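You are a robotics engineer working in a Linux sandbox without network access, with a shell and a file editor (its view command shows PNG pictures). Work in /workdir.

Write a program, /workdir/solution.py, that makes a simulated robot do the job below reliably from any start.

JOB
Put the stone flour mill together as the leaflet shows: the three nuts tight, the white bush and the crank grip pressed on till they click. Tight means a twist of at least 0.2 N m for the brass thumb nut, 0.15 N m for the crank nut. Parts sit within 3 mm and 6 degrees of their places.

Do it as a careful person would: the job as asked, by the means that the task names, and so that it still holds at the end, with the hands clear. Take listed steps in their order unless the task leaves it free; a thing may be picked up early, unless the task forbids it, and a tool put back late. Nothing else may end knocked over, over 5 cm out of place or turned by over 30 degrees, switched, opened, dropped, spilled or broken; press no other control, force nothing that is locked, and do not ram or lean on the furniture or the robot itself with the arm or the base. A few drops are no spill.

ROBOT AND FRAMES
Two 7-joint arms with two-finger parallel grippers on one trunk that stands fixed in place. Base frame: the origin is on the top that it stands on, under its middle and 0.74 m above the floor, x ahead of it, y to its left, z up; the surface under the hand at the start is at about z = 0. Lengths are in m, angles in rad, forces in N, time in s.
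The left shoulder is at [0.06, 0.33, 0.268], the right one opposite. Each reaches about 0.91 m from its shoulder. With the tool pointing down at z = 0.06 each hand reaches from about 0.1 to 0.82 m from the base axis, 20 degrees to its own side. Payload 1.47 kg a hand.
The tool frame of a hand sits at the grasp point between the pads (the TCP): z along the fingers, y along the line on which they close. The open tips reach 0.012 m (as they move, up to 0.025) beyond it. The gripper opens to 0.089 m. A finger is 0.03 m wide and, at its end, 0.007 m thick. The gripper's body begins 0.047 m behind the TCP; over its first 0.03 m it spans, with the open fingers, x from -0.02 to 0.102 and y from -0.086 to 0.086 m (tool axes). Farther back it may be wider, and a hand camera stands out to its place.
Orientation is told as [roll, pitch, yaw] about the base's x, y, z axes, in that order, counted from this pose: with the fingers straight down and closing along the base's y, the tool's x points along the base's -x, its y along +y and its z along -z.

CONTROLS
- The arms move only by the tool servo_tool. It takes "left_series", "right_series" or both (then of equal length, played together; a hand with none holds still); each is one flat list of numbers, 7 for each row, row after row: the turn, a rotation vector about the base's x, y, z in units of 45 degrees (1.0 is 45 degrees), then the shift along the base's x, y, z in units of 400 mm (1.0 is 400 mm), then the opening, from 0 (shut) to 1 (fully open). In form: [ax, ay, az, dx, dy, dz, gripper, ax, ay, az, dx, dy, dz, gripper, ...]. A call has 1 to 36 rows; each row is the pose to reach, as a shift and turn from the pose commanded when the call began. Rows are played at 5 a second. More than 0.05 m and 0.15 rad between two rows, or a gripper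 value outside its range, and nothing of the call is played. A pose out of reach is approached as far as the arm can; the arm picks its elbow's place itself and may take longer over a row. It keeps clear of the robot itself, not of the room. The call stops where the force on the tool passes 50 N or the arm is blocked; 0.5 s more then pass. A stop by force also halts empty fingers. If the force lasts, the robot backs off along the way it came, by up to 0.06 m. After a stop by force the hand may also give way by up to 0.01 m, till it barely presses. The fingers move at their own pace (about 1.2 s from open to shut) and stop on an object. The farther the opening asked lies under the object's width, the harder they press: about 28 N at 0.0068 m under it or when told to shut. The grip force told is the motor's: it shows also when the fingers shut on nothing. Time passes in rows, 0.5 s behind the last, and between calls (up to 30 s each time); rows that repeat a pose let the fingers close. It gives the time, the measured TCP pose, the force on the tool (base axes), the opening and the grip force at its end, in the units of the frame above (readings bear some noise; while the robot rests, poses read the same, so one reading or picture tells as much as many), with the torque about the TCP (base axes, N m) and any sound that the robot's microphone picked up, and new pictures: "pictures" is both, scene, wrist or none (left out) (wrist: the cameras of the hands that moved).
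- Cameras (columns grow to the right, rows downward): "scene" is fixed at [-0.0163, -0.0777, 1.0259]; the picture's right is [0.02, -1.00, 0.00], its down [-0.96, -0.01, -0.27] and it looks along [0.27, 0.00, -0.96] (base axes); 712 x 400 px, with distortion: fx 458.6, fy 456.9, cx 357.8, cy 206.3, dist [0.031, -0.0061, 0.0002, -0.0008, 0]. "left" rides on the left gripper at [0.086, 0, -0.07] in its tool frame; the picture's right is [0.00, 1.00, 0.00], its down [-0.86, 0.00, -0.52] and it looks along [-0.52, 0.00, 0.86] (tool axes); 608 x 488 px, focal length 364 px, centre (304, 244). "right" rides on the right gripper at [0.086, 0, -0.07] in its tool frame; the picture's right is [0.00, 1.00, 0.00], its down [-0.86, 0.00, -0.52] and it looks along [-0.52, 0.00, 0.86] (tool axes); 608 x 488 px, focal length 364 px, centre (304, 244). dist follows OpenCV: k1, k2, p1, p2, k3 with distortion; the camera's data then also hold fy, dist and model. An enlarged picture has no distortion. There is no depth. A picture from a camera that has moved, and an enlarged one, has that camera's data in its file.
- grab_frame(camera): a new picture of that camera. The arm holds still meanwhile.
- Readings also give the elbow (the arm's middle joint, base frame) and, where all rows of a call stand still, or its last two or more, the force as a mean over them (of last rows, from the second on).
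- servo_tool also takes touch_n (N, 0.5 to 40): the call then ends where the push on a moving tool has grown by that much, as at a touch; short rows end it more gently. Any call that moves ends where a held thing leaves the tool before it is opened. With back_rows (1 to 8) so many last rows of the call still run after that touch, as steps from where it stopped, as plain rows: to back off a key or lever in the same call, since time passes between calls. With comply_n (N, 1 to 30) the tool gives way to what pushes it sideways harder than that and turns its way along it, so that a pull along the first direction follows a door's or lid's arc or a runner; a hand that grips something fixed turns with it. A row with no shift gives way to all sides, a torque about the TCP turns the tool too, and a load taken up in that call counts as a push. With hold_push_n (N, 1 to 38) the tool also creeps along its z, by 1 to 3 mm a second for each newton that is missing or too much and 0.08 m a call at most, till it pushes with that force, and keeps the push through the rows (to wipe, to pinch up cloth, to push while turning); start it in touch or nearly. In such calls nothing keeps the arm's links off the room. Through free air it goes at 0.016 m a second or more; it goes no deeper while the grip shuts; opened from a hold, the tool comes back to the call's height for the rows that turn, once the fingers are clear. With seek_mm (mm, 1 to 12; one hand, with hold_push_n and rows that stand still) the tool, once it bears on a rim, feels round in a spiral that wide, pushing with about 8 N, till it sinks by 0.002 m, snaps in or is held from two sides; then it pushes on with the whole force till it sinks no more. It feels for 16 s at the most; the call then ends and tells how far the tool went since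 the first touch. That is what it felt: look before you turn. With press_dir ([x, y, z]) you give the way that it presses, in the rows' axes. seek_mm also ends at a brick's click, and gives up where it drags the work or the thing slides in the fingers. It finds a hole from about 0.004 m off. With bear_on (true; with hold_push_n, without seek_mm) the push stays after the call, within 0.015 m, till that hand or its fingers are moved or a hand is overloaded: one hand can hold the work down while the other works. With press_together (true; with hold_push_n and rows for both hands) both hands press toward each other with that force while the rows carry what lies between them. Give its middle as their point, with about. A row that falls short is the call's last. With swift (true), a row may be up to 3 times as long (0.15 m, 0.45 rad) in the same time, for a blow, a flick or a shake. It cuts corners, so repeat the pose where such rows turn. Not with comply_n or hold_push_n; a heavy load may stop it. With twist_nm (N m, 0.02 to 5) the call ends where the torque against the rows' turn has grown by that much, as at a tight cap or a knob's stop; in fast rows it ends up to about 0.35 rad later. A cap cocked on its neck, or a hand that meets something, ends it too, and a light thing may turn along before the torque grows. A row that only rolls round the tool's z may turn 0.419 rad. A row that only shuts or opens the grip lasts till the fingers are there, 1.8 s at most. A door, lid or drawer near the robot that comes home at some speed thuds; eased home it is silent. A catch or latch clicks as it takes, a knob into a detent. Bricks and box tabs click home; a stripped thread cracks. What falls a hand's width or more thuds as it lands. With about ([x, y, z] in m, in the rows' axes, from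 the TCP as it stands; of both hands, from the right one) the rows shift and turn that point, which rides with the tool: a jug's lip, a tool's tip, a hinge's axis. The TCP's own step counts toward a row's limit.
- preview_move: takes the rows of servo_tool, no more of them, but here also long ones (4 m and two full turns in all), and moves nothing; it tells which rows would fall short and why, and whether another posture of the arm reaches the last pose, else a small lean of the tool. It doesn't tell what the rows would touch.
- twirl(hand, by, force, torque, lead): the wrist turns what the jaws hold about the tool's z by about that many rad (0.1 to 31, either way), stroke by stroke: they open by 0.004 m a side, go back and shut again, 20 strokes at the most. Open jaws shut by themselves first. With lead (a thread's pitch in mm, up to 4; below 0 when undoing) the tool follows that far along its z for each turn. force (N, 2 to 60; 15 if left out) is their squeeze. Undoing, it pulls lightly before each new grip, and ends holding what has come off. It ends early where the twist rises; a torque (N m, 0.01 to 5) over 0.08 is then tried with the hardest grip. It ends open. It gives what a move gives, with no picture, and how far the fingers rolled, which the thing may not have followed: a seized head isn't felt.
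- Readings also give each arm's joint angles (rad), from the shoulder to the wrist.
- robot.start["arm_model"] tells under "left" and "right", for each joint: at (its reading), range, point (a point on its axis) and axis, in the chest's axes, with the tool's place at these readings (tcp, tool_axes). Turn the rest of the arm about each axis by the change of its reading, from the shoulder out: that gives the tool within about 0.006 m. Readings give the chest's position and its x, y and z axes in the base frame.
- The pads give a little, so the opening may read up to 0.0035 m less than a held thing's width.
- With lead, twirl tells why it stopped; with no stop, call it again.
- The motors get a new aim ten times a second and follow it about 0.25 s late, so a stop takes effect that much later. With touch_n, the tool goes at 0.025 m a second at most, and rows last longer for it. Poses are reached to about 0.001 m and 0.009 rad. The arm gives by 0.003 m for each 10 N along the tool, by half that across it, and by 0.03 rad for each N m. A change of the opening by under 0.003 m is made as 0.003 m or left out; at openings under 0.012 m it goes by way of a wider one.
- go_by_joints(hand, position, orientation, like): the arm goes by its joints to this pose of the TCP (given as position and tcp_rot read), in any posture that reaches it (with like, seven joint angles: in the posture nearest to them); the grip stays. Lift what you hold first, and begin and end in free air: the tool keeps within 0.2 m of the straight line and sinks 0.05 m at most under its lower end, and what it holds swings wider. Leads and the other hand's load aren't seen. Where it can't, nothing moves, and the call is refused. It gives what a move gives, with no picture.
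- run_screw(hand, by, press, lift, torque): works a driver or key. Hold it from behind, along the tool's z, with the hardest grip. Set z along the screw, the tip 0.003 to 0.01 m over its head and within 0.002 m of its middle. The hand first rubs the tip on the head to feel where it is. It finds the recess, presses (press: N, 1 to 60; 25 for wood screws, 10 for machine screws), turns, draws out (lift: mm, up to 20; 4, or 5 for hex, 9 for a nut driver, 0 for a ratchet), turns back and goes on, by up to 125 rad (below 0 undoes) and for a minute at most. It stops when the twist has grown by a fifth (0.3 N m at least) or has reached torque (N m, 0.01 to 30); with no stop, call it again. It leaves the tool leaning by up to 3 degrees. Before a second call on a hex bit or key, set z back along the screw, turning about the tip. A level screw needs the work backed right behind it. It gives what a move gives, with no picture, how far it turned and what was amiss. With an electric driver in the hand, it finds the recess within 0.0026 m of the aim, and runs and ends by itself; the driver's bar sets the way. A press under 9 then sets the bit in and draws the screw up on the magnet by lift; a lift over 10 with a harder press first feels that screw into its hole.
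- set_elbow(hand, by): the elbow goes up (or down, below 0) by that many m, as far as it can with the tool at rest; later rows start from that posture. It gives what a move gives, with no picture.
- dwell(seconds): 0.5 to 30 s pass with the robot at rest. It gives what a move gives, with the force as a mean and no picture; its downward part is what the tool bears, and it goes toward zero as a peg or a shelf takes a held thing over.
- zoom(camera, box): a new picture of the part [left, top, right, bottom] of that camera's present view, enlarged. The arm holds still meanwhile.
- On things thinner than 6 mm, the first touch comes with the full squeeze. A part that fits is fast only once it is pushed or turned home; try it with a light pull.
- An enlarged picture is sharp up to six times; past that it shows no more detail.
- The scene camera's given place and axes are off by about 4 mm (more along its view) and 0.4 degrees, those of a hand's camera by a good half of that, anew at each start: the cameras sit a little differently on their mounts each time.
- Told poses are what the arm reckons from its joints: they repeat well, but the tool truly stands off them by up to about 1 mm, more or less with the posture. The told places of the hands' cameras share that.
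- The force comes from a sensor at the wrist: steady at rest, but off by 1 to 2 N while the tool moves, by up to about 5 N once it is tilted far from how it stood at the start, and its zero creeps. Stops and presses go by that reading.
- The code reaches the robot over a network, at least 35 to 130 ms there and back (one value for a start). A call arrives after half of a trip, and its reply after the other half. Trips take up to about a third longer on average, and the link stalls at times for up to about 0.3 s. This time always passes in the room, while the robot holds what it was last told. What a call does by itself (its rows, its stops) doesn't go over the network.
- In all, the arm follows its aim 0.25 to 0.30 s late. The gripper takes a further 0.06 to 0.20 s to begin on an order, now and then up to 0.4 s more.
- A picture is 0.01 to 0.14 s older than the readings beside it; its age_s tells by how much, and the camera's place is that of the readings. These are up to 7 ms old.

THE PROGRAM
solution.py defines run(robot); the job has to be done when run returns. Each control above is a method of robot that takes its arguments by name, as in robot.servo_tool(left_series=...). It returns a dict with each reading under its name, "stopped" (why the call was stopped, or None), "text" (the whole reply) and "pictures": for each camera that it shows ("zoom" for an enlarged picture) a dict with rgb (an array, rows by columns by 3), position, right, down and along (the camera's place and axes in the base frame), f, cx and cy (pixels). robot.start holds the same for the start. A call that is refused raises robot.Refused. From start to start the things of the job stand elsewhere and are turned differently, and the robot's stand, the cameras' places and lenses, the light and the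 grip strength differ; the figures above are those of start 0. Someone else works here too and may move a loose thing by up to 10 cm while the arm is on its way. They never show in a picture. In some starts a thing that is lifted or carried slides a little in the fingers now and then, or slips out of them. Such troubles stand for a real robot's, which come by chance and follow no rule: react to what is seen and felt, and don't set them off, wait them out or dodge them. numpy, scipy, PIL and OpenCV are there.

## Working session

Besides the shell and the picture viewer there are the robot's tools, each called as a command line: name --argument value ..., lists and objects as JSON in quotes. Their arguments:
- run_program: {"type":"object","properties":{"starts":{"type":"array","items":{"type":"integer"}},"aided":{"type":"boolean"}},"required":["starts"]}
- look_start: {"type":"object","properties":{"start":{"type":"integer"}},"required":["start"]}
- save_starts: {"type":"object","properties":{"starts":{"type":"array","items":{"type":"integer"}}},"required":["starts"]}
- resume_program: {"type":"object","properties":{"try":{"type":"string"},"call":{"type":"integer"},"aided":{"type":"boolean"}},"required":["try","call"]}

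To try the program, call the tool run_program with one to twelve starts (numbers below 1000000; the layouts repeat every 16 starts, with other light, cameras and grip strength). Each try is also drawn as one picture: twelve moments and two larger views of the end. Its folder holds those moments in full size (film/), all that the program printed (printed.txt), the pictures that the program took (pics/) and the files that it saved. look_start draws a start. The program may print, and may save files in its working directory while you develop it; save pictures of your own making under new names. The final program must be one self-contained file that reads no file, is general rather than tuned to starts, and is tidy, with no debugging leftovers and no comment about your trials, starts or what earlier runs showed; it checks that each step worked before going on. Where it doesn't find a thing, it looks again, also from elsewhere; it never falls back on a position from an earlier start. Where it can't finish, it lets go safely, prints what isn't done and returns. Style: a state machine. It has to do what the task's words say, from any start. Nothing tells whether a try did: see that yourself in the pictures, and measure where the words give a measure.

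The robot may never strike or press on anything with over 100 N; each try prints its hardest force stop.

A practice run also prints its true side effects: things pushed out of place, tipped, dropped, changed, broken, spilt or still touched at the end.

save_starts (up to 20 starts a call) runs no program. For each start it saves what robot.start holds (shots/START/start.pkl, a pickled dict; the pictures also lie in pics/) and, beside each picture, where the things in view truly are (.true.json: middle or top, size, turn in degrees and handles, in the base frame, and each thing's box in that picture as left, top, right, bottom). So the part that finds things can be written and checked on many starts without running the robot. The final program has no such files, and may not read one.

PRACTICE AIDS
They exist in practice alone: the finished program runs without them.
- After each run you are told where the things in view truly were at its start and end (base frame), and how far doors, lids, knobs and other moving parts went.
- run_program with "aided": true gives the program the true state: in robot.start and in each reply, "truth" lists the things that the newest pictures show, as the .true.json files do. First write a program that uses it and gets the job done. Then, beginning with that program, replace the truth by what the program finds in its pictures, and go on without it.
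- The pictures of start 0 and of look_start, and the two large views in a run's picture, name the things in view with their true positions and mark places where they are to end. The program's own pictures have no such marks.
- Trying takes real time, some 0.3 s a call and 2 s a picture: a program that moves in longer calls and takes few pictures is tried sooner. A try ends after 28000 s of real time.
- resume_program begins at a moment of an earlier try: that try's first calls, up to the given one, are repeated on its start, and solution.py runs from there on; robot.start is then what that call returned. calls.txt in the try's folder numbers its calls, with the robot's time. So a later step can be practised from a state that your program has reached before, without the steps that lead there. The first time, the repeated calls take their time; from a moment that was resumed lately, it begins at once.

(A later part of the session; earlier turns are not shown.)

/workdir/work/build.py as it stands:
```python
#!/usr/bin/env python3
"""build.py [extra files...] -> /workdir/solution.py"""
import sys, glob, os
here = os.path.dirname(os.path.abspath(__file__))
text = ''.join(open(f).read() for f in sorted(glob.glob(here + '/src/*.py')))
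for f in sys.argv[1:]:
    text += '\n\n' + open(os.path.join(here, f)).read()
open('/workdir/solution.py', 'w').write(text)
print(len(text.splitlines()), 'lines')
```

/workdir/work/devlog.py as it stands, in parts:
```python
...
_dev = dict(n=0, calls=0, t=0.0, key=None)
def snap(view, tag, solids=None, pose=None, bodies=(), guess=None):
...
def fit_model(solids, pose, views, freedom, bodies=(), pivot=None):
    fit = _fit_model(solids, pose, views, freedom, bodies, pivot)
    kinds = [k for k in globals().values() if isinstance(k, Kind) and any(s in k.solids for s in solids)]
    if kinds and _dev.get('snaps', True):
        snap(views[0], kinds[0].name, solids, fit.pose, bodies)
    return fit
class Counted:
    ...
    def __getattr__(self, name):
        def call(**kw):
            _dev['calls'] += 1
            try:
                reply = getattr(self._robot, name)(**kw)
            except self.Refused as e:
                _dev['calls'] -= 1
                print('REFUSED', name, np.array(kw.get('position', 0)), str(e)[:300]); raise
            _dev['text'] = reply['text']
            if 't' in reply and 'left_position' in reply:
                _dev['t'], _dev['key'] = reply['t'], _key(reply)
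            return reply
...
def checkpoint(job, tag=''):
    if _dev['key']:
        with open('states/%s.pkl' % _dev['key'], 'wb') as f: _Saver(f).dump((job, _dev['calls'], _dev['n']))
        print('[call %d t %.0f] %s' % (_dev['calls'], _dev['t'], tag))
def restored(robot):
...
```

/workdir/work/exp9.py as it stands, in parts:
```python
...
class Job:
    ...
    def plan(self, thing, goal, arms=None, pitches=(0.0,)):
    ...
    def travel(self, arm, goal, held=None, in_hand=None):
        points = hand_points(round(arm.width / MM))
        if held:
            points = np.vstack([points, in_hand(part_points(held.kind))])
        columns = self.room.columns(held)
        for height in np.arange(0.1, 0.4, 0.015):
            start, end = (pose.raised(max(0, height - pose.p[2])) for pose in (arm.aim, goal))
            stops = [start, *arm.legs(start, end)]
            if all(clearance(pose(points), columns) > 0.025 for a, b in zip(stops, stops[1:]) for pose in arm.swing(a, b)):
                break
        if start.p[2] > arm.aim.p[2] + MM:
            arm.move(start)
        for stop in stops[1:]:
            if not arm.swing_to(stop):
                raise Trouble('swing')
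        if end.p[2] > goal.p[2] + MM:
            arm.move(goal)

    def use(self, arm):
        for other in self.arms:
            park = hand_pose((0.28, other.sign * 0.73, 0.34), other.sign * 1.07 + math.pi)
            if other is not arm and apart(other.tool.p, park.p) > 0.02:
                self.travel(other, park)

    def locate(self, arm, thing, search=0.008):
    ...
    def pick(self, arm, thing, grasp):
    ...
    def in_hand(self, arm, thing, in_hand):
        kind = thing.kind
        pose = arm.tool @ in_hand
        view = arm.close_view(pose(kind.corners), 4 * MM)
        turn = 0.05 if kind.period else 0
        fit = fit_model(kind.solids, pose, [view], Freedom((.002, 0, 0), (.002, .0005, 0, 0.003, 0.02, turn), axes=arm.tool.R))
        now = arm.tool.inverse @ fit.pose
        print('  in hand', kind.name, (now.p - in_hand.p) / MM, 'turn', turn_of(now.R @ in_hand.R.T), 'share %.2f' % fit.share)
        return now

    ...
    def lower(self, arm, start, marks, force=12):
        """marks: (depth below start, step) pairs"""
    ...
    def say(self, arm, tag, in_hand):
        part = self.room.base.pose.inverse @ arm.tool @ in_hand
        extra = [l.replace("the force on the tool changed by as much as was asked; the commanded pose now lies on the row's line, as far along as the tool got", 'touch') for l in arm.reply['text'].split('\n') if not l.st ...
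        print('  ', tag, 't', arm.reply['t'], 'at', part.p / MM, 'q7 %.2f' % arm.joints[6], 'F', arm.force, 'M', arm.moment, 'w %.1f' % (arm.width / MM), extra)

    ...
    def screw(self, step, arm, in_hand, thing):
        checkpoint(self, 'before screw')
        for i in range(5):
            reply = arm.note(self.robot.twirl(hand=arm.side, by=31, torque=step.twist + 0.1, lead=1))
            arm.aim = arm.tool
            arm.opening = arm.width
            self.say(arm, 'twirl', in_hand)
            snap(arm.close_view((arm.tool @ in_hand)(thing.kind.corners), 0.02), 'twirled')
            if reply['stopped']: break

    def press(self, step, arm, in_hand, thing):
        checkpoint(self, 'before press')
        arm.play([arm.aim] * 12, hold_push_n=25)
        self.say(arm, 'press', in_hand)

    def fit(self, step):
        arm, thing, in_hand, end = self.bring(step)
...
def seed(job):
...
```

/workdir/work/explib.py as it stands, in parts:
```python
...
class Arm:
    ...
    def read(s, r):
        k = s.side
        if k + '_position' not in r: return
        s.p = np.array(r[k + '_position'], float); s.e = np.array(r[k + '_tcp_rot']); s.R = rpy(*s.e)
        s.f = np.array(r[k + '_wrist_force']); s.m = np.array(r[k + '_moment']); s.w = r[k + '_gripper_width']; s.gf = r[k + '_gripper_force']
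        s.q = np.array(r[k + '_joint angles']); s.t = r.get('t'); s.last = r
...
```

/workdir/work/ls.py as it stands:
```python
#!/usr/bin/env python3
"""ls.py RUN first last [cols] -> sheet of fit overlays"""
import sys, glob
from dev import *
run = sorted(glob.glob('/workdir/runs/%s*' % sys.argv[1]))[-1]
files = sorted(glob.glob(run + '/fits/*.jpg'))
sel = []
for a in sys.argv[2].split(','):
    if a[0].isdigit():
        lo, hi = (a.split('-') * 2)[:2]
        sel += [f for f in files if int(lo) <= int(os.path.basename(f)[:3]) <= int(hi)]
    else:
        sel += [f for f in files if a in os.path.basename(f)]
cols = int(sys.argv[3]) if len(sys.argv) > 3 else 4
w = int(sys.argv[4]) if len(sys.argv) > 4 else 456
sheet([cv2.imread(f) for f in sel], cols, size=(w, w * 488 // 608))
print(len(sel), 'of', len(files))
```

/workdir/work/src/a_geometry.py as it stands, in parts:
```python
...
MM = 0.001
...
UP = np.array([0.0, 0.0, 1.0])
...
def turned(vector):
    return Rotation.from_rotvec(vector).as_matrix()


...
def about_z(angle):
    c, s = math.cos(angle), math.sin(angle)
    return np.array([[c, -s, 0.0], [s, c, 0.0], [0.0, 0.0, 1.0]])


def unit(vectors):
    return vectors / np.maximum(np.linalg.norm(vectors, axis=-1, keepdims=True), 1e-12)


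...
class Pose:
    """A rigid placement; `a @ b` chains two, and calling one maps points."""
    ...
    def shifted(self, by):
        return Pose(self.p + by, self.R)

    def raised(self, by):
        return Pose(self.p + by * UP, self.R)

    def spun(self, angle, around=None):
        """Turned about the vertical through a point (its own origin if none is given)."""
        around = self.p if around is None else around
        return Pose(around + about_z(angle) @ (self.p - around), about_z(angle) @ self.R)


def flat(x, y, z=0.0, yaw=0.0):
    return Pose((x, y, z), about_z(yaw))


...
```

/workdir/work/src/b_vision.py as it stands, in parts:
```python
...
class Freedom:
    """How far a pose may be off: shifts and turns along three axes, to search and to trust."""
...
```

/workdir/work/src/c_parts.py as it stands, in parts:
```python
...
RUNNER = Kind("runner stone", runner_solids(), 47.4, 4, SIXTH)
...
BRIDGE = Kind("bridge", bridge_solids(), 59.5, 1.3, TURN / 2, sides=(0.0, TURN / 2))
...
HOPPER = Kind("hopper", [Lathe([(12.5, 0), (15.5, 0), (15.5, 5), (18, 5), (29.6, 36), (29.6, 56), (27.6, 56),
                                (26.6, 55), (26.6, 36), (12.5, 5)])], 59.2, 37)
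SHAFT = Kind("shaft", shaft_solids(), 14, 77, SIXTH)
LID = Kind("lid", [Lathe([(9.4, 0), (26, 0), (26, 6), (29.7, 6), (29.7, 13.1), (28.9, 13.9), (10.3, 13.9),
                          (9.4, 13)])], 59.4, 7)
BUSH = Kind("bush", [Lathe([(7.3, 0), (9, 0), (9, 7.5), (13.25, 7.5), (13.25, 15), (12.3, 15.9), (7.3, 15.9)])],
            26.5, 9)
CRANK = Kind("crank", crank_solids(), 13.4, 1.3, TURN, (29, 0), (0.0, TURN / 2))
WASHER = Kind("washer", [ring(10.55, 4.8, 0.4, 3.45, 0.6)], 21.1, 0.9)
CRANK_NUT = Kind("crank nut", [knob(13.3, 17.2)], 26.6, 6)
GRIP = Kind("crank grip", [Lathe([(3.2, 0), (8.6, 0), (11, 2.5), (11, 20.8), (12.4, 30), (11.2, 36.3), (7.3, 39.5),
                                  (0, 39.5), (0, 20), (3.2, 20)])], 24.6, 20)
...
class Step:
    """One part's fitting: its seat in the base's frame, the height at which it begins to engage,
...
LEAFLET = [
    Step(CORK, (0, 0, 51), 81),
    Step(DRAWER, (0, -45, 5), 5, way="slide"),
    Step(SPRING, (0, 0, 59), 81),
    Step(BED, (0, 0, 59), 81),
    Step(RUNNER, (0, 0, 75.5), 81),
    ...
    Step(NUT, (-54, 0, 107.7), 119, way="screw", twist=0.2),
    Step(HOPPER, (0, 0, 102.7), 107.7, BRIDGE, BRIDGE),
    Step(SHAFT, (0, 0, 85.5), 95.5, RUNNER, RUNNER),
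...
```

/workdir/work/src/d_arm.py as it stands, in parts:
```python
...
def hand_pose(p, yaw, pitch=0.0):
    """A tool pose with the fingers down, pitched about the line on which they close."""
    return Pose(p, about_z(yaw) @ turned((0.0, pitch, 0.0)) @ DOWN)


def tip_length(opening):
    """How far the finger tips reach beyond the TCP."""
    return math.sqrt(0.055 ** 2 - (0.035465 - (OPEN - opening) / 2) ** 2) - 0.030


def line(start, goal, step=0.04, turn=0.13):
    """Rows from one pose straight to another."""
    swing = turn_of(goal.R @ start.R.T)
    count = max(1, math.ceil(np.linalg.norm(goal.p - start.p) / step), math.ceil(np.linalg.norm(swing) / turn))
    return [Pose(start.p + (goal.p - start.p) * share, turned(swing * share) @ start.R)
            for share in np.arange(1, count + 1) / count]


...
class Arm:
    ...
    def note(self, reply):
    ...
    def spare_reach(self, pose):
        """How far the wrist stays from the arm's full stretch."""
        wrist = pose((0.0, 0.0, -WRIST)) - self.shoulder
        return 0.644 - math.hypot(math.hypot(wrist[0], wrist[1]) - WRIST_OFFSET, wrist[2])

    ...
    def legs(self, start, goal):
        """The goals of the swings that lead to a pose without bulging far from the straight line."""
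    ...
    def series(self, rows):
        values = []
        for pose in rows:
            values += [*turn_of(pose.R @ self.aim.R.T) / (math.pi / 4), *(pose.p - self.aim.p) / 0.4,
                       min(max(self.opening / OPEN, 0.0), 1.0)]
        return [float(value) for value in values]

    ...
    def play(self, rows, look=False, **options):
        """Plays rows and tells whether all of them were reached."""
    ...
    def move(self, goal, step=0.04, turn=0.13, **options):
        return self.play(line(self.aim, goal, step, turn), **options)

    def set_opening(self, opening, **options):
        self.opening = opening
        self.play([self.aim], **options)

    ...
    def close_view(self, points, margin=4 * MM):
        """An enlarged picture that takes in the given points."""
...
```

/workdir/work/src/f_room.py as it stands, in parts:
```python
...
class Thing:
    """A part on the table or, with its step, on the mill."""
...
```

View /workdir/work/m.png

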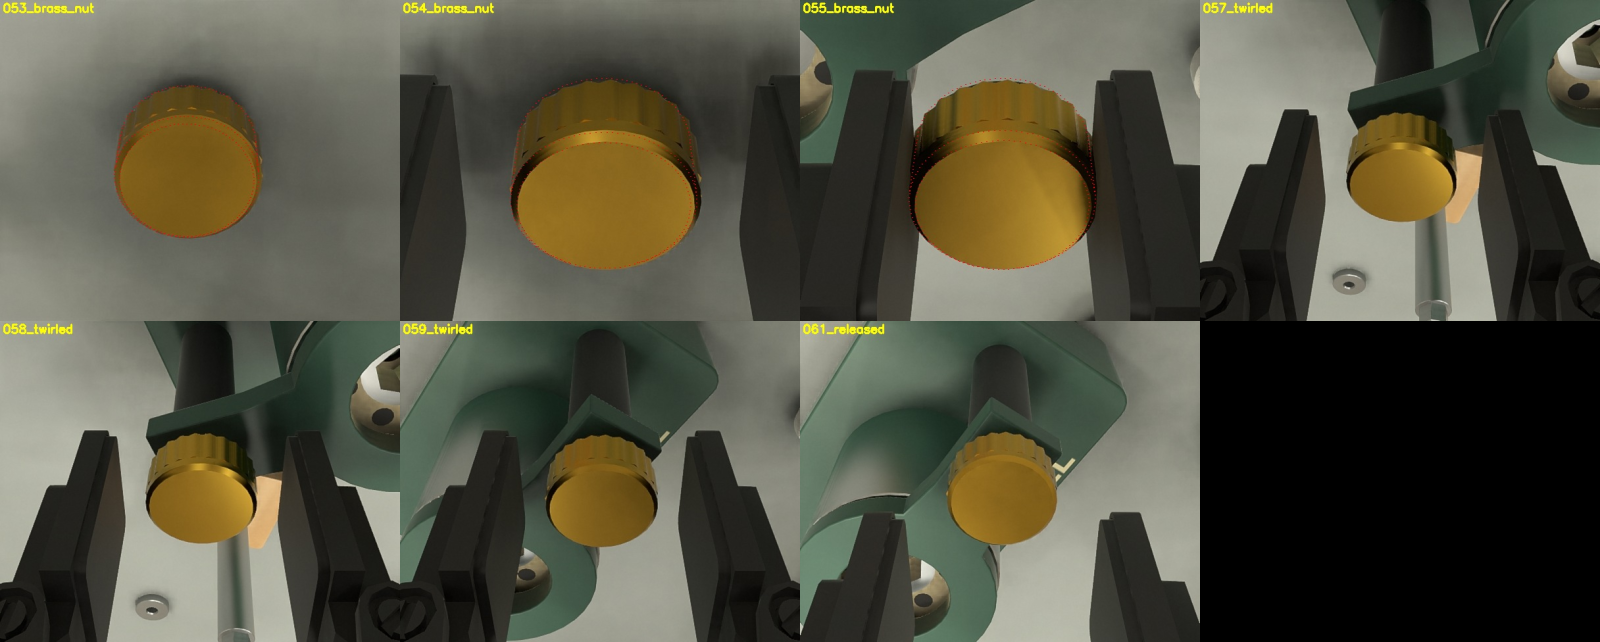

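```bash
cd /workdir/work; python3 - <<'E'
s=open('exp9.py').read()
s=s.replace("(.002, .0005, 0, 0.003, 0.02, turn)","(.002, .0005, 0, 0.001, 0.002, turn)")
s=s.replace("""        for i in range(5):
            reply = arm.note(self.robot.twirl(hand=arm.side, by=31,""","""        for i in range(2):
            reply = arm.note(self.robot.twirl(hand=arm.side, by=2.5,""")
s=s.replace("(thing.kind.corners), 0.02), 'twirled')","(thing.kind.corners), 0.1), 'twirled')")
s=s.replace("""        self.say(arm, 'press', in_hand)
""","""        self.say(arm, 'press', in_hand)
        print(arm.reply['text'][-400:])
""")
open('exp9.py','w').write(s)
E
cat > run9.py <<'E'
def run(robot):
    robot = Counted(robot)
    job = restored(robot)
    def loose(kind): return [t for t in job.room.things if t.kind is kind and not t.step]
    for i in range(11, 18):
        job.fit(LEAFLET[i]); checkpoint(job, LEAFLET[i].kind.name)
E
python3 build.py devlog.py exp9.py run9.py
```

```text
1218 lines
```

resume_program --try "018_start0" --call 202

```text
start 0: the program crashed; ended at 473 s after 140 calls; force stops 0; side effects: none; picture: runs/020_start0/film.png
truly, at the start (base frame, m): mill base middle [0.313, 0.021, 0.06], turned 7.0 degrees; flour drawer middle [0.187, -0.286, 0.017], turned -141.0 degrees; cork pad middle [0.133, 0.039, 0.004], turned 16.0 degrees; bed stone middle [0.173, 0.271, 0.008], turned -176.0 degrees; stone spring middle [0.182, 0.167, 0.008], turned 134.0 degrees; runner stone middle [0.103, 0.164, 0.01], turned -118.0 degrees; stone casing middle [0.588, 0.067, 0.026], turned -161.0 degrees; mill pillar middle [0.32, -0.136, 0.027], turned 153.0 degrees; mill pillar middle [0.317, -0.077, 0.027], turned 51.0 degrees; mill bridge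 middle [0.481, 0.043, 0.004], turned 79.0 degrees; grain hopper middle [0.375, -0.322, 0.028], turned -171.0 degrees; hopper lid middle [0.319, -0.222, 0.007], turned 124.0 degrees; drive shaft middle [0.377, 0.125, 0.062], turned -120.0 degrees; mill crank middle [0.413, -0.182, 0.013], turned -87.0 degrees; crank washer middle [0.453, 0.235, 0.003], turned -80.0 degrees; brass thumb nut middle [0.075, -0.087, 0.009], turned 62.0 degrees
truly, at the end (base frame, m): mill base middle [0.313, 0.021, 0.06], turned 7.0 degrees; flour drawer middle [0.187, -0.286, 0.017], turned -141.0 degrees; stone casing middle [0.313, 0.021, 0.073], turned -173.0 degrees; mill pillar middle [0.259, 0.015, 0.074], turned 172.0 degrees; mill pillar middle [0.366, 0.027, 0.074], turned 36.0 degrees; mill bridge middle [0.313, 0.021, 0.104], turned 7.0 degrees; grain hopper middle [0.313, 0.021, 0.13], turned -113.0 degrees; hopper lid middle [0.313, 0.02, 0.159], turned 158.0 degrees; drive shaft middle [0.314, 0.021, 0.141], turned -113.0 degrees; mill crank middle [0.35, 0.025, 0.185], turned 7.0 degrees; crank washer middle [0.315, 0.021, 0.187], turned -113.0 degrees; brass thumb nut middle [0.075, -0.087, 0.009], turned 62.0 degrees; brass thumb nut middle [0.206, -0.181, 0.009], turned -85.0 degrees; shaft bush middle [0.314, 0.02, 0.167], turned -113.0 degrees; crank nut middle [0.662, 0.049, 0.009], turned -162.0 degrees; crank grip middle [0.301, 0.268, 0.012], turned -90.0 degrees
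n crank right pick 1.22 place 0.85 yaws 1.6231562043547265 -3.0271694446261046
  locate crank [ 0.26  0.18 -0.  ] dyaw 0.12 share 0.79
  locate crank [-0.51  0.11 -0.  ] dyaw 0.18 share 0.80
  picked crank True width 14.0 off [-0.17  0.64  0.45] F [ 0.3 -0.3  0.1] 27.8
  lifted F [ 0.1 -0.4 -0.6] M [0.06 0.02 0.  ]
  in hand crank [-0.77 -0.02 -0.05] turn [ 0. -0.  0.] share 0.74
  base [-0.48  0.74 -0.  ] dyaw -0.13 share 0.93
  mate shaft [-0.23  0.31 83.2 ] dyaw 0.00 share 0.00
   insert crank (seat (0, 0, 178.6)) t 437.5 at [  0.56   0.61 175.71] q7 0.79 F [-0.4 -0.9  4.9] M [0.   0.22 0.03] w 14.0 ["right joints allow a turn about the tool's z of: [2.269, -3.84]"]
[call 316 t 440] crank
plan washer left pick 1.30 place 0.81 yaws -2.443460952792061 -3.029520298231194
  locate washer [1.09 0.14 0.  ] dyaw 0.00 share 0.62
  locate washer [-0.81 -0.5   0.  ] dyaw 0.00 share 0.89
  picked washer True width 21.2 off [-0.96 -0.04 -0.38] F [-0.2 -0.3  0.4] 27.8
  lifted F [-0.3 -0.1  0.1] M [ 0.02 -0.04  0.  ]
  in hand washer [-0.28  0.02 -0.  ] turn [-0.   -0.01 -0.  ] share 0.73
  base [ 0.53 -0.3  -0.  ] dyaw 0.09 share 0.96
  mate shaft [ 0.93  0.26 83.2 ] dyaw 0.61 share 0.90
   insert washer (seat (0, 0, 186.3)) t 466.9 at [  2.08  -1.3  183.99] q7 1.00 F [-0.9  0.5  7.4] M [0.05 0.08 0.  ] w 21.2 ["left joints allow a turn about the tool's z of: [4.189, -2.094]"]
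[call 339 t 470] washer
plan crank nut left pick 1.22 place 1.21 yaws 2.356194490192345 1.9463092310982297
REFUSED go_by_joints [0.67 0.05 0.31] it found no way there; nothing moved
Traceback (most recent call last):
  File "solution.py", line 1218, in run
    job.fit(LEAFLET[i]); checkpoint(job, LEAFLET[i].kind.name)
    ~~~~~~~^^^^^^^^^^^^
  File "solution.py", line 1173, in fit
    arm, thing, in_hand, end = self.bring(step)
                               ~~~~~~~~~~^^^^^^
  File "solution.py", line 1125, in bring
    in_hand = self.pick(arm, thing, grasp)
  File "solution.py", line 1058, in pick
    self.travel(arm, tool.raised(max(0.03, thing.pose.p[2] + kind.height + 0.06 - tool.p[2])))
    ~~~~~~~~~~~^^^^^^^^^^^^^^^^^^^^^^^^^^^^^^^^^^^^^^^^^^^^^^^^^^^^^^^^^^^^^^^^^^^^^^^^^^^^^^^
  File "solution.py", line 1033, in travel
    raise Trouble('swing')
<run_path>.Trouble: swing
```

```bash
cd /workdir/work; grep -v "^[a-z]*_\|^chest\|lifted\|base \[" ../runs/020_start0/printed.txt | sed 's/"[a-z]* joints allow[^"]*"//' | head -44 | cut -c1-220; python3 ls.py 020 seated,released,shaft 5 364
```

```text
here [281.2   11.93]
restored /workdir/runs/018_start0/states/281.10_11.928.pkl
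plan hopper right pick 1.30 place 1.30 yaws 2.7750735106709836 -2.504786896861011
  locate hopper [ 0.49  0.66 -0.  ] dyaw 0.00 share 0.73
  locate hopper [-0.09 -0.32  0.  ] dyaw 0.00 share 0.75
  picked hopper True width 60.0 off [-0.35  0.09 -0.27] F [0.5 0.2 0.2] 27.4
  in hand hopper [ 0.2   0.03 -0.  ] turn [-0. -0.  0.] share 0.81
  mate bridge [ -0.56   0.05 100.  ] dyaw -0.05 share 0.73
   insert hopper (seat (0, 0, 102.7)) t 305.4 at [  0.7    1.07 102.2 ] q7 0.30 F [ 0.2 -0.4  0.3] M [0.04 0.02 0.  ] w 60.0 [, 'stopped in row 20 (right hand): touch']
[call 222 t 308] hopper
plan shaft left pick 1.30 place 0.55 yaws 1.8325957145940457 1.9471900769092119
  locate shaft [ 0.79 -0.09 -0.  ] dyaw -0.18 share 0.73
  locate shaft [-0.06 -0.17 -0.  ] dyaw -1.24 share 0.62
  picked shaft True width 14.0 off [ 0.7   0.68 -0.37] F [0.  0.  0.3] 28.1
  in hand shaft [ 0.33  0.22 -0.  ] turn [-0.   -0.   -0.01] share 0.63
  mate runner stone [-0.06 -0.07 75.7 ] dyaw -0.04 share 0.74
   insert shaft (seat (0, 0, 85.5)) t 337.0 at [ 0.41  0.14 83.2 ] q7 -0.30 F [-1.6  0.   5.4] M [0.03 0.06 0.  ] w 14.0 []
[call 244 t 340] shaft
plan lid right pick 1.30 place 0.98 yaws -2.548180707911721 -1.9811632725817105
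  locate lid [-0.3  0.6  0. ] dyaw 0.00 share 0.81
  locate lid [0.32 0.08 0.  ] dyaw 0.00 share 0.93
  picked lid True width 58.8 off [ 0.48  0.4  -0.13] F [ 0.7 -0.2  0.3] 27.3
  in hand lid [-0.22 -0.04  0.  ] turn [ 0. -0. -0.] share 0.91
  mate shaft [ 0.49  0.3  83.2 ] dyaw 0.35 share 0.92
   insert lid (seat (0, 0, 152.7)) t 370.5 at [  0.24   1.19 152.3 ] q7 -0.22 F [-2.1 -2.1  9. ] M [-0.06  0.09 -0.02] w 58.8 []
[call 267 t 373] lid
plan bush left pick 1.28 place 0.41 yaws 1.832595714594046 1.9458202721424438
  locate bush [-1.49 -0.    0.  ] dyaw 0.00 share 0.83
  locate bush [-0.11  0.11  0.  ] dyaw 0.00 share 0.77
  picked bush True width 26.8 off [-0.07 -0.02 -0.23] F [ 0.1 -0.1  0.2] 27.8
  in hand bush [ 0.08  0.08 -0.  ] turn [-0. -0.  0.] share 0.77
  mate shaft [-0.23  0.31 83.2 ] dyaw -0.40 share 0.91
   insert bush (seat (0, 0, 159)) t 403.3 at [ -0.35  -1.92 159.2 ] q7 -0.33 F [-1.7  1.1 10.5] M [0.13 0.01 0.  ] w 26.8 []
[call 287 t 403] before press
   press t 406.3 at [  0.41  -2.8  157.7 ] q7 -0.33 F [-6.   4.4 24.9] M [0.22 0.22 0.  ] w 26.4 []
left joints allow a turn about the tool's z of: [2.793, -3.491]
[call 292 t 409] bush
plan crank right pick 1.22 place 0.85 yaws 1.6231562043547265 -3.0271694446261046
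  locate crank [ 0.26  0.18 -0.  ] dyaw 0.12 share 0.79
  locate crank [-0.51  0.11 -0.  ] dyaw 0.18 share 0.80
  picked crank True width 14.0 off [-0.17  0.64  0.45] F [ 0.3 -0.3  0.1] 27.8
  in hand crank [-0.77 -0.02 -0.05] turn [ 0. -0.  0.] share 0.74
  mate shaft [-0.23  0.31 83.2 ] dyaw 0.00 share 0.00
   insert crank (seat (0, 0, 178.6)) t 437.5 at [  0.56   0.61 175.71] q7 0.79 F [-0.4 -0.9  4.9] M [0.   0.22 0.03] w 14.0 []
19 of 42
```

View /workdir/work/m.png

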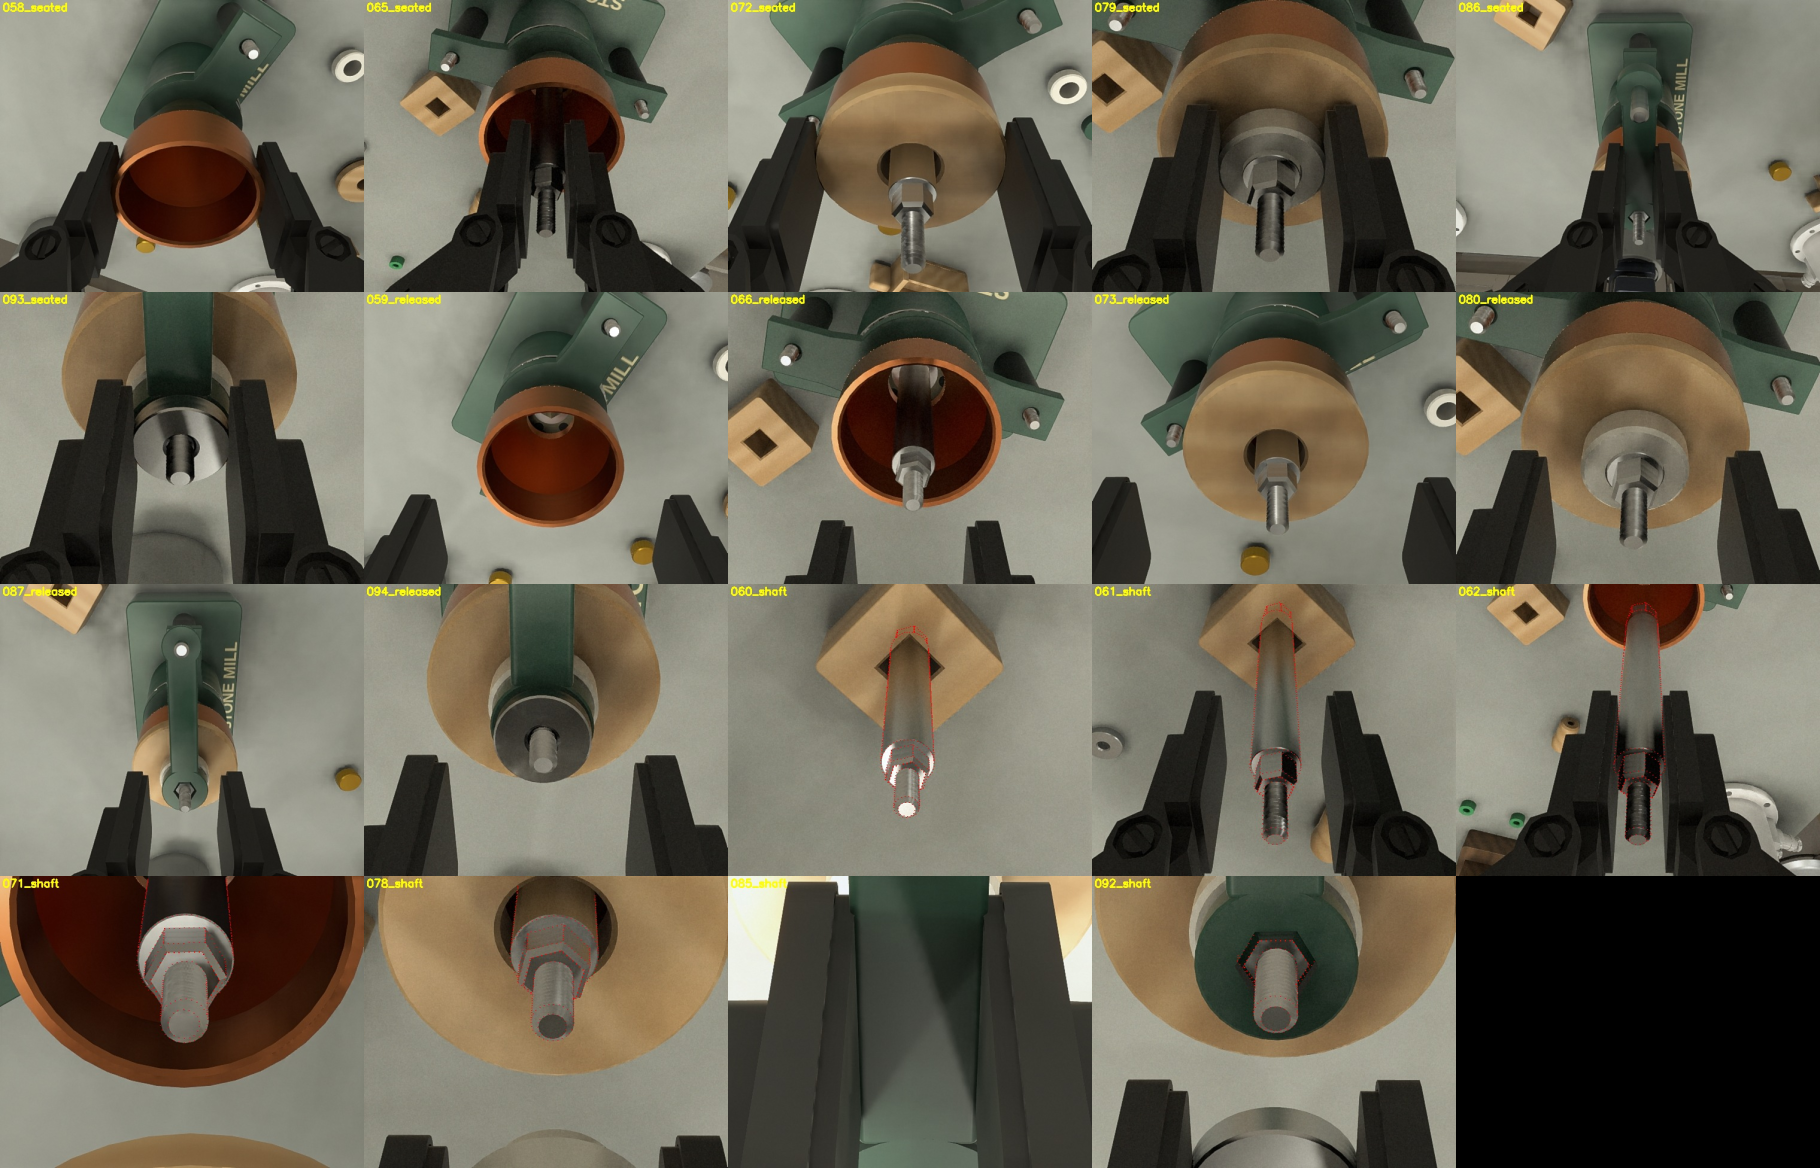

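```bash
cd /workdir/work; grep -n -A16 "   press t" ../runs/020_start0/printed.txt | cut -c1-200; grep -i -c "click\|sound" ../runs/020_start0/printed.txt; ls ../runs/020_start0 ../runs/020_start0/pics | head -30; sed -n 80,95p ../runs/020_start0/calls.txt; python3 ls.py 020 79-80 2 608
```

```text
43:   press t 406.3 at [  0.41  -2.8  157.7 ] q7 -0.33 F [-6.   4.4 24.9] M [0.22 0.22 0.  ] w 26.4 ["left joints allow a turn about the tool's z of: [2.793, -3.491]"]
44-_mean force: [0.4, -0.04, -0.12]
45-right_moment: [0.0, 0.04, 0.0]
46-right_gripper_width: 0.0712
47-right_gripper_force: 0.0
48-right_joint angles: [-1.007, -0.08, -0.058, 1.808, -0.003, 1.41, 0.007]
49-right_elbow: [0.073, -0.3561, 0.5639]
50-left joints allow a turn about the tool's z of: [2.793, -3.491]
51-chest position: [-0.0003, -0.0, 0.268]
52-chest axes: [[1.0, 0.0, 0.0003], [0.0, 1.0, 0.0], [-0.0003, 0.0, 1.0]]
53-[call 292 t 409] bush
54-plan crank right pick 1.22 place 0.85 yaws 1.6231562043547265 -3.0271694446261046
55-  locate crank [ 0.26  0.18 -0.  ] dyaw 0.12 share 0.79
56-  locate crank [-0.51  0.11 -0.  ] dyaw 0.18 share 0.80
57-  picked crank True width 14.0 off [-0.17  0.64  0.45] F [ 0.3 -0.3  0.1] 27.8
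58-  lifted F [ 0.1 -0.4 -0.6] M [0.06 0.02 0.  ]
59-  in hand crank [-0.77 -0.02 -0.05] turn [ 0. -0.  0.] share 0.74
0
../runs/020_start0:
calls.txt
film
film.png
fits
pics
printed.txt
solution.py
states

../runs/020_start0/pics:
239_zoom.json
239_zoom.png
242_zoom.json
242_zoom.png
245_zoom.json
245_zoom.png
252_zoom.json
252_zoom.png
253_zoom.json
253_zoom.png
254_zoom.json
254_zoom.png
257_zoom.json
257_zoom.png
260_zoom.json
260_zoom.png
266_zoom.json
266_zoom.png
269_zoom.json
80 110.4 s zoom
81 111.5 s servo_tool
82 113.2 s go_by_joints
83 114.4 s servo_tool
84 114.5 s zoom
85 115.6 s servo_tool
86 118.3 s servo_tool
87 118.3 s zoom
88 120.4 s servo_tool
89 121.6 s servo_tool
90 122.7 s servo_tool
91 124.4 s go_by_joints
92 125.8 s go_by_joints
93 127.0 s servo_tool
94 130.8 s servo_tool
95 132.3 s servo_tool
2 of 42
```

View /workdir/work/leaf_b.png

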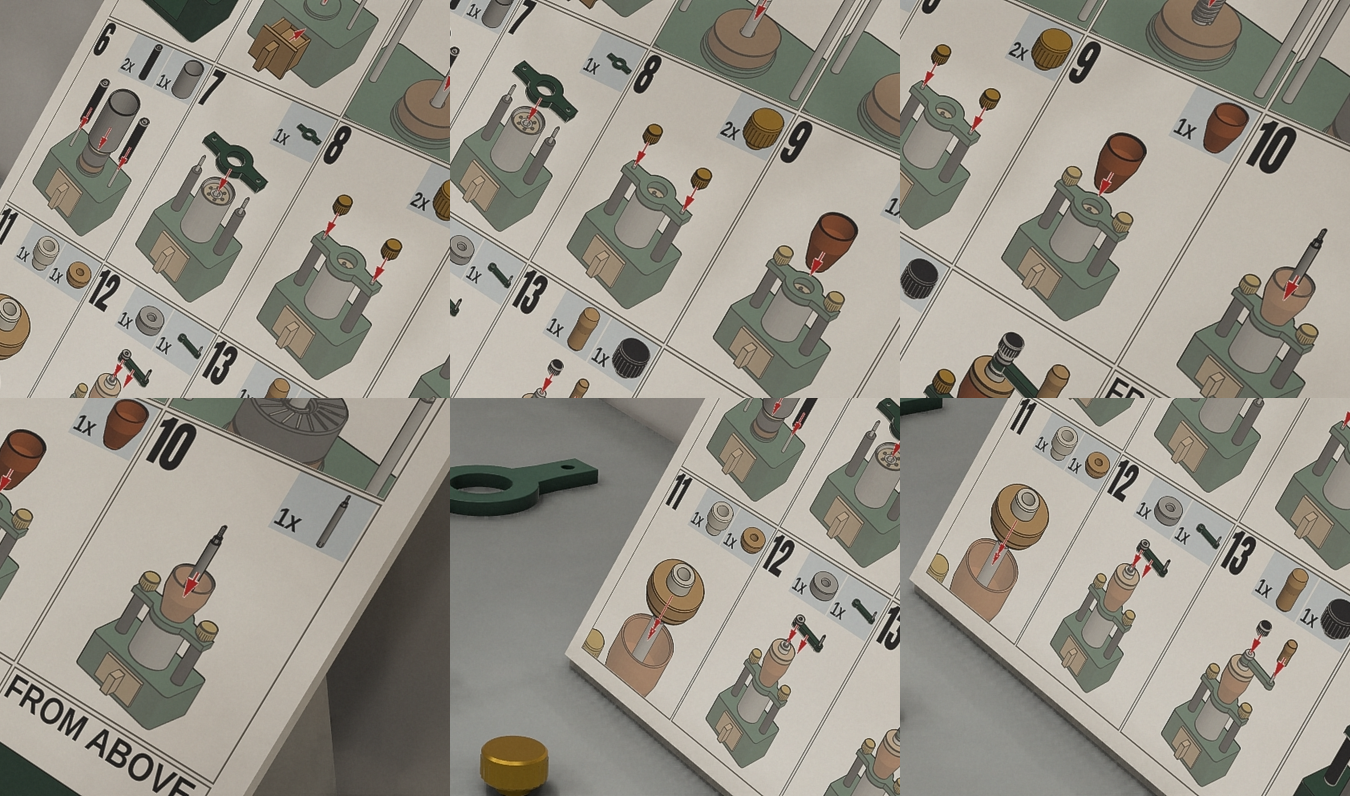

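```bash
cd /workdir/work; python3 - <<'E'
s=open('devlog.py').read()
s=s.replace("""            _dev['text'] = reply['text']
""","""            odd = {k: v for k, v in reply.items() if k not in ('text', 'pictures', 'stopped', 't', 'chest position', 'chest axes') and 'joints allow' not in k and 'times; it has' not in k and 'mean force' not in k
                   and k.split('_', 1)[-1] not in ('position', 'tcp_rot', 'wrist_force', 'moment', 'gripper_width', 'gripper_force', 'joint angles', 'elbow')}
            if odd and name not in ('zoom', 'preview_move', 'grab_frame'): print('    !! call', _dev['calls'], name, str(odd)[:330])
""")
open('devlog.py','w').write(s)
s=open('src/c_parts.py').read()
a=s.index("    Step(HOPPER"); 
s=s[:a]+'''    Step(HOPPER, (0, 0, 102.3), 107.5, BRIDGE, BRIDGE),
    Step(SHAFT, (0, 0, 83.4), 95.5, RUNNER, RUNNER),
    Step(LID, (0, 0, 152.3), 198, SHAFT, HOPPER),
    Step(BUSH, (0, 0, 158.3), 198, SHAFT, LID, "press"),
    Step(CRANK, (0, 0, 176.3), 198, SHAFT, SHAFT),
    Step(WASHER, (0, 0, 184.2), 198, SHAFT, SHAFT),
    Step(CRANK_NUT, (0, 0, 189), 198, SHAFT, SHAFT, "screw", 0.15),
    Step(GRIP, (72, 0, 184.2), 202, CRANK, CRANK, "press"),
]
'''
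open('src/c_parts.py','w').write(s)
s=open('exp9.py').read()
s=s.replace("""            stops = [start, *arm.legs(start, end)]
""","""            start, end = (self.within(arm, pose) for pose in (start, end))
            stops = [start, *arm.legs(start, end)]
""")
s=s.replace("""    def use(self, arm):""","""    def within(self, arm, pose):
        inward = unit((arm.shoulder - pose.p) * (1, 1, 0))
        while arm.spare_reach(pose) < 0.012:
            pose = pose.shifted(0.005 * inward)
        return pose

    def lean_on(self, arm, force, rise=5):
        out = unit((arm.aim.p - arm.shoulder) * (1, 1, 0))
        for i in range(14):
            push = np.clip(force - arm.force[2], 0, rise)
            goal = arm.aim.shifted(-push * MM * (0.3 * UP + 0.13 * out) + 0.12 * MM * arm.force * (1, 1, 0))
            reply = arm.note(self.robot.servo_tool(**{arm.side + '_series': arm.series([goal])}, pictures='none'))
            arm.aim = arm.tool if reply['stopped'] else goal
            print('     lean', arm.tool.p / MM, 'F', arm.force, reply['stopped'] or '')
            if arm.force[2] > force - 1: break

    def use(self, arm):""")
open('exp9.py','w').write(s)
E
cat > run9.py <<'E'
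def lying(middle, yaw):
    R = about_z(yaw) @ turned((0, math.pi / 2, 0))
    return Pose(np.array(middle) - R @ (0, 0, 0.02), R)
def stand_grip(job, L, spot):
    grip = Thing(GRIP, lying((0.301, 0.268, 0.012), math.pi / 2)); job.room.things.append(grip)
    job.use(L)
    job.travel(L, hand_pose((0.301, 0.268, 0.085), 2.6))
    view = L.close_view(grip.pose(GRIP.corners), 0.01)
    fits = [fit_model(GRIP.solids, lying((0.301, 0.268, 0.012), yaw), [view], Freedom((.004, .004, 0), (.004, .004, .0003, .03, .03, .1))) for yaw in (math.pi / 2, -math.pi / 2)]
    print('grip', [(f.share, f.pose.p, f.pose.R[:, 2]) for f in fits])
    grip.pose = max(fits, key=lambda f: f.share).pose
    u = grip.pose.R[:, 2]; yaw = math.atan2(u[1], u[0]); pitch = 0.9
    R = hand_pose((0, 0, 0), yaw, pitch).R
    at = grip.pose((0, 0, 0.024))
    corner = np.array([-0.015, 0, tip_length(0.024)])
    low = np.array([*(at - 0.003 * u)[:2], 0.0015])
    tool = Pose(low - R @ corner, R)
    L.set_opening(0.042)
    job.travel(L, tool.raised(0.05))
    print(L.joints, L.tool.p, L.reply['left_elbow'])
    print(L.play(line(L.aim, tool, 0.005), touch_n=8))
    snap(L.view(), 'grip open')
    L.set_opening(0)
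    in_hand = L.tool.inverse @ grip.pose
    print('width', L.width, L.force)
    L.move(L.aim.raised(0.05), 0.015)
    snap(L.close_view((L.tool @ in_hand)(GRIP.corners), 0.01), 'grip held', GRIP.solids, L.tool @ in_hand)
    end = flat(*spot)
    end = end.spun(2.6 - (end @ in_hand.inverse).yaw)
    job.travel(L, end.raised(0.04) @ in_hand.inverse, grip, in_hand)
    print(L.joints, L.tool.p, L.reply['left_elbow'])
    snap(L.close_view((L.tool @ in_hand)(GRIP.corners), 0.01), 'grip up', GRIP.solids, L.tool @ in_hand)
    job.lower(L, end.raised(0.006) @ in_hand.inverse, [(0.01, MM)], 5)
    print('stood', (L.tool @ in_hand).p, L.force)
    grip.pose = flat(*(L.tool @ in_hand).p[:2])
    L.set_opening(0.045)
    L.move(L.aim.raised(0.06), 0.015)
    snap(L.close_view(grip.pose(GRIP.corners), 0.01), 'grip stands', GRIP.solids, grip.pose)
    return grip
def run(robot):
    robot = Counted(robot)
    job = Job(robot); seed(job)
    job.room.fixed.pop(-6 - 32 + 2)
    for arm in job.arms:
        arm.move(arm.aim.raised(0.36 - arm.aim.p[2]))
    L, R = job.arms
    def loose(kind): return [t for t in job.room.things if t.kind is kind and not t.step][0]
    # A
    bush, lid = loose(BUSH), loose(LID)
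    arm, grasp, end = job.plan(bush, lid.pose.raised(0.006), [R])
    in_hand = job.pick(R, bush, grasp)
    job.travel(R, end.raised(0.04) @ in_hand.inverse, bush, in_hand)
    bush.pose = R.tool @ in_hand
    job.locate(R, lid)
    end = Pose(lid.pose.p + 0.006 * UP, end.R)
    job.lower(R, end.raised(0.011) @ in_hand.inverse, [(0.012, MM)], 4)
    print('bush at', (R.tool @ in_hand).p / MM, R.force)
    R.set_opening(0.04); R.move(R.aim.raised(0.02), 0.01); R.set_opening(0.016)
    R.play(line(R.aim, R.aim.raised(-0.02), 0.0015), touch_n=2)
    job.lean_on(R, 36, 3)
    R.move(R.aim.raised(0.07), 0.015); R.set_opening(0.06)
    snap(R.close_view(lid.pose(LID.corners), 0.01), 'pressed')
    checkpoint(job, 'bush')
    # B
    grip = stand_grip(job, L, (0.39, 0.0 + 0.32))
    checkpoint(job, 'stood')
    crank = loose(CRANK)
    seat = Pose((0.072, 0, 0.0077))
    arm, grasp, end = job.plan(grip, crank.pose @ seat, [L])
    in_hand = job.pick(L, grip, grasp)
    job.travel(L, end.raised(0.06) @ in_hand.inverse, grip, in_hand)
    grip.pose = L.tool @ in_hand
    job.locate(L, crank)
    end = Pose(crank.pose(seat.p), end.R)
    job.lower(L, end.raised(0.021) @ in_hand.inverse, [(0.022, MM)], 4)
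    print('grip at', (L.tool @ in_hand).p / MM, L.force)
    L.set_opening(0.04); L.move(L.aim.raised(0.03), 0.01); L.set_opening(0.0)
    L.play(line(L.aim, L.aim.raised(-0.02), 0.0015), touch_n=2)
    job.lean_on(L, 36, 3)
    L.move(L.aim.raised(0.07), 0.015); L.set_opening(0.06)
    snap(L.close_view(end(GRIP.corners), 0.02), 'pressed')
E
python3 - <<'E'
s=open('/workdir/work/run9.py').read()
s=s.replace("    job.room.fixed.pop(-6 - 32 + 2)\n","    job.room.fixed = [c for c in job.room.fixed if c[:2] != (0.30, 0.26)]\n")
open('/workdir/work/run9.py','w').write(s)
E
python3 build.py devlog.py exp9.py run9.py
```

```text
1312 lines
```

run_program --starts '[0]'

```text
start 0: the program ran to its end; ended at 121 s after 97 calls; force stops 0; side effects: none; picture: runs/021_start0/film.png
truly, at the start (base frame, m): mill base middle [0.313, 0.021, 0.06], turned 7.0 degrees; flour drawer middle [0.187, -0.286, 0.017], turned -141.0 degrees; cork pad middle [0.133, 0.039, 0.004], turned 16.0 degrees; bed stone middle [0.173, 0.271, 0.008], turned -176.0 degrees; stone spring middle [0.182, 0.167, 0.008], turned 134.0 degrees; runner stone middle [0.103, 0.164, 0.01], turned -118.0 degrees; stone casing middle [0.588, 0.067, 0.026], turned -161.0 degrees; mill pillar middle [0.32, -0.136, 0.027], turned 153.0 degrees; mill pillar middle [0.317, -0.077, 0.027], turned 51.0 degrees; mill bridge middle [0.481, 0.043, 0.004], turned 79.0 degrees; grain hopper middle [0.375, -0.322, 0.028], turned -171.0 degrees; hopper lid middle [0.319, -0.222, 0.007], turned 124.0 degrees; drive shaft middle [0.377, 0.125, 0.062], turned -120.0 degrees; mill crank middle [0.413, -0.182, 0.013], turned -87.0 degrees; crank washer middle [0.453, 0.235, 0.003], turned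 -80.0 degrees; brass thumb nut middle [0.075, -0.087, 0.009], turned 62.0 degrees
truly, at the end (base frame, m): mill base middle [0.313, 0.021, 0.06], turned 7.0 degrees; flour drawer middle [0.187, -0.286, 0.017], turned -141.0 degrees; cork pad middle [0.133, 0.039, 0.004], turned 16.0 degrees; bed stone middle [0.173, 0.271, 0.008], turned -176.0 degrees; stone spring middle [0.182, 0.167, 0.008], turned 134.0 degrees; runner stone middle [0.103, 0.164, 0.01], turned -118.0 degrees; stone casing middle [0.588, 0.067, 0.026], turned -161.0 degrees; mill pillar middle [0.32, -0.136, 0.027], turned 153.0 degrees; mill pillar middle [0.317, -0.077, 0.027], turned 51.0 degrees; mill bridge middle [0.481, 0.043, 0.004], turned 79.0 degrees; grain hopper middle [0.375, -0.322, 0.028], turned -171.0 degrees; hopper lid middle [0.314, -0.223, 0.007], turned 125.0 degrees; drive shaft middle [0.377, 0.125, 0.062], turned -120.0 degrees; mill crank middle [0.411, -0.179, 0.013], turned -87.0 degrees; crank washer middle [0.453, 0.235, 0.003], turned -80.0 degrees; brass thumb nut middle [0.075, -0.087, 0.009], turned 62.0 degrees
.2 12.3] 
     lean [ 318.4 -221.5   48.3] F [-0.4 -0.7 14.2] 
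     lean [ 318.6 -221.7   48.2] F [-1.2  1.1 16.2] 
     lean [ 318.5 -221.6   48.1] F [-0.7 -1.5 18.5] 
    !! call 31 servo_tool {'heard': 'snap'}
     lean [ 318.2 -221.8   47.1] F [-1.2  0.2 18.7] 
     lean [ 318.2 -221.8   47.1] F [-1.1  0.1 19. ] 
     lean [ 318.1 -221.8   47. ] F [-0.3  0.  20.2] 
     lean [ 318.1 -221.8   47. ] F [-0.8 -0.5 22.8] 
     lean [ 318.  -221.7   47. ] F [-0.4 -1.3 25. ] 
[call 38 t 45] bush
grip [(0.4634760705289673, array([0.3 , 0.25, 0.01]), array([-0.02,  1.  , -0.  ])), (0.24345549738219896, array([0.3 , 0.29, 0.01]), array([ 0., -1., -0.]))]
[ 0.14 -0.15 -0.59  2.85  0.85  1.06 -2.66] [0.3  0.28 0.08] [0.0631, 0.3589, 0.564]
True
width 0.0244 [-0.2 -0.5  0. ]
[ 0.65  0.38 -0.48  2.12 -0.07  1.31 -0.36] [0.4  0.31 0.07] [0.1959, 0.2571, 0.5219]
    !! call 60 servo_tool {'stopped in row 18 (left hand)': "the force on the tool changed by as much as was asked; the commanded pose now lies on the row's line, as far along as the tool got"}
stood [ 0.39  0.32 -0.  ] [-1.1  0.3  1. ]
[call 63 t 79] stood
plan crank grip left pick 1.30 place 1.22 yaws -2.879793265790644 2.408554367752175
  locate crank grip [-0.73 -0.11 -0.  ] dyaw 0.00 share 0.58
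  locate crank grip [-0.06 -0.33 -0.  ] dyaw 0.00 share 0.45
  picked crank grip True width 24.8 off [-0.3  0.4  0. ] F [-0.2  0.   0.2] 28.4
  lifted F [-0.7  0.2 -0.4] M [-0.04 -0.09  0.01]
  locate crank [ 0.38 -0.05 -0.  ] dyaw 0.22 share 0.72
grip at [ 416.25 -219.91    9.3 ] [-0.8  1.   3.4]
    !! call 80 servo_tool {'stopped in row 9 (left hand)': "the force on the tool changed by as much as was asked; the commanded pose now lies on the row's line, as far along as the tool got"}
     lean [ 416.  -219.5   71.7] F [-0.3 -0.8  1.7] 
     lean [ 415.8 -219.4   71.6] F [ 0.2 -0.2  3.5] 
     lean [ 415.8 -219.    71.8] F [ 0.3 -0.9  4.6] 
     lean [ 415.8 -219.    71.8] F [ 0.2 -1.   4.7] 
     lean [ 415.8 -219.    71.7] F [-0.1 -0.7  5.9] 
     lean [ 415.9 -219.1   71.7] F [-0.4  0.   7.4] 
     lean [ 415.8 -219.1   71.7] F [-0.2 -0.6  7.9] 
     lean [ 415.9 -218.8   71.6] F [-0.3 -0.6  9.4] 
     lean [ 415.7 -218.9   71.6] F [ 0.  -0.2 10.6] 
     lean [ 415.7 -219.    71.5] F [-0.2  0.4 12.2] 
     lean [ 415.7 -218.8   71.5] F [-0.4 -0.1 13. ] 
     lean [ 415.7 -218.8   71.5] F [-0.2 -0.1 13. ] 
     lean [ 415.5 -218.8   71.4] F [ 0.2  0.  14.1] 
     lean [ 415.4 -218.8   71.4] F [-0.1  0.6 15.5]
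```

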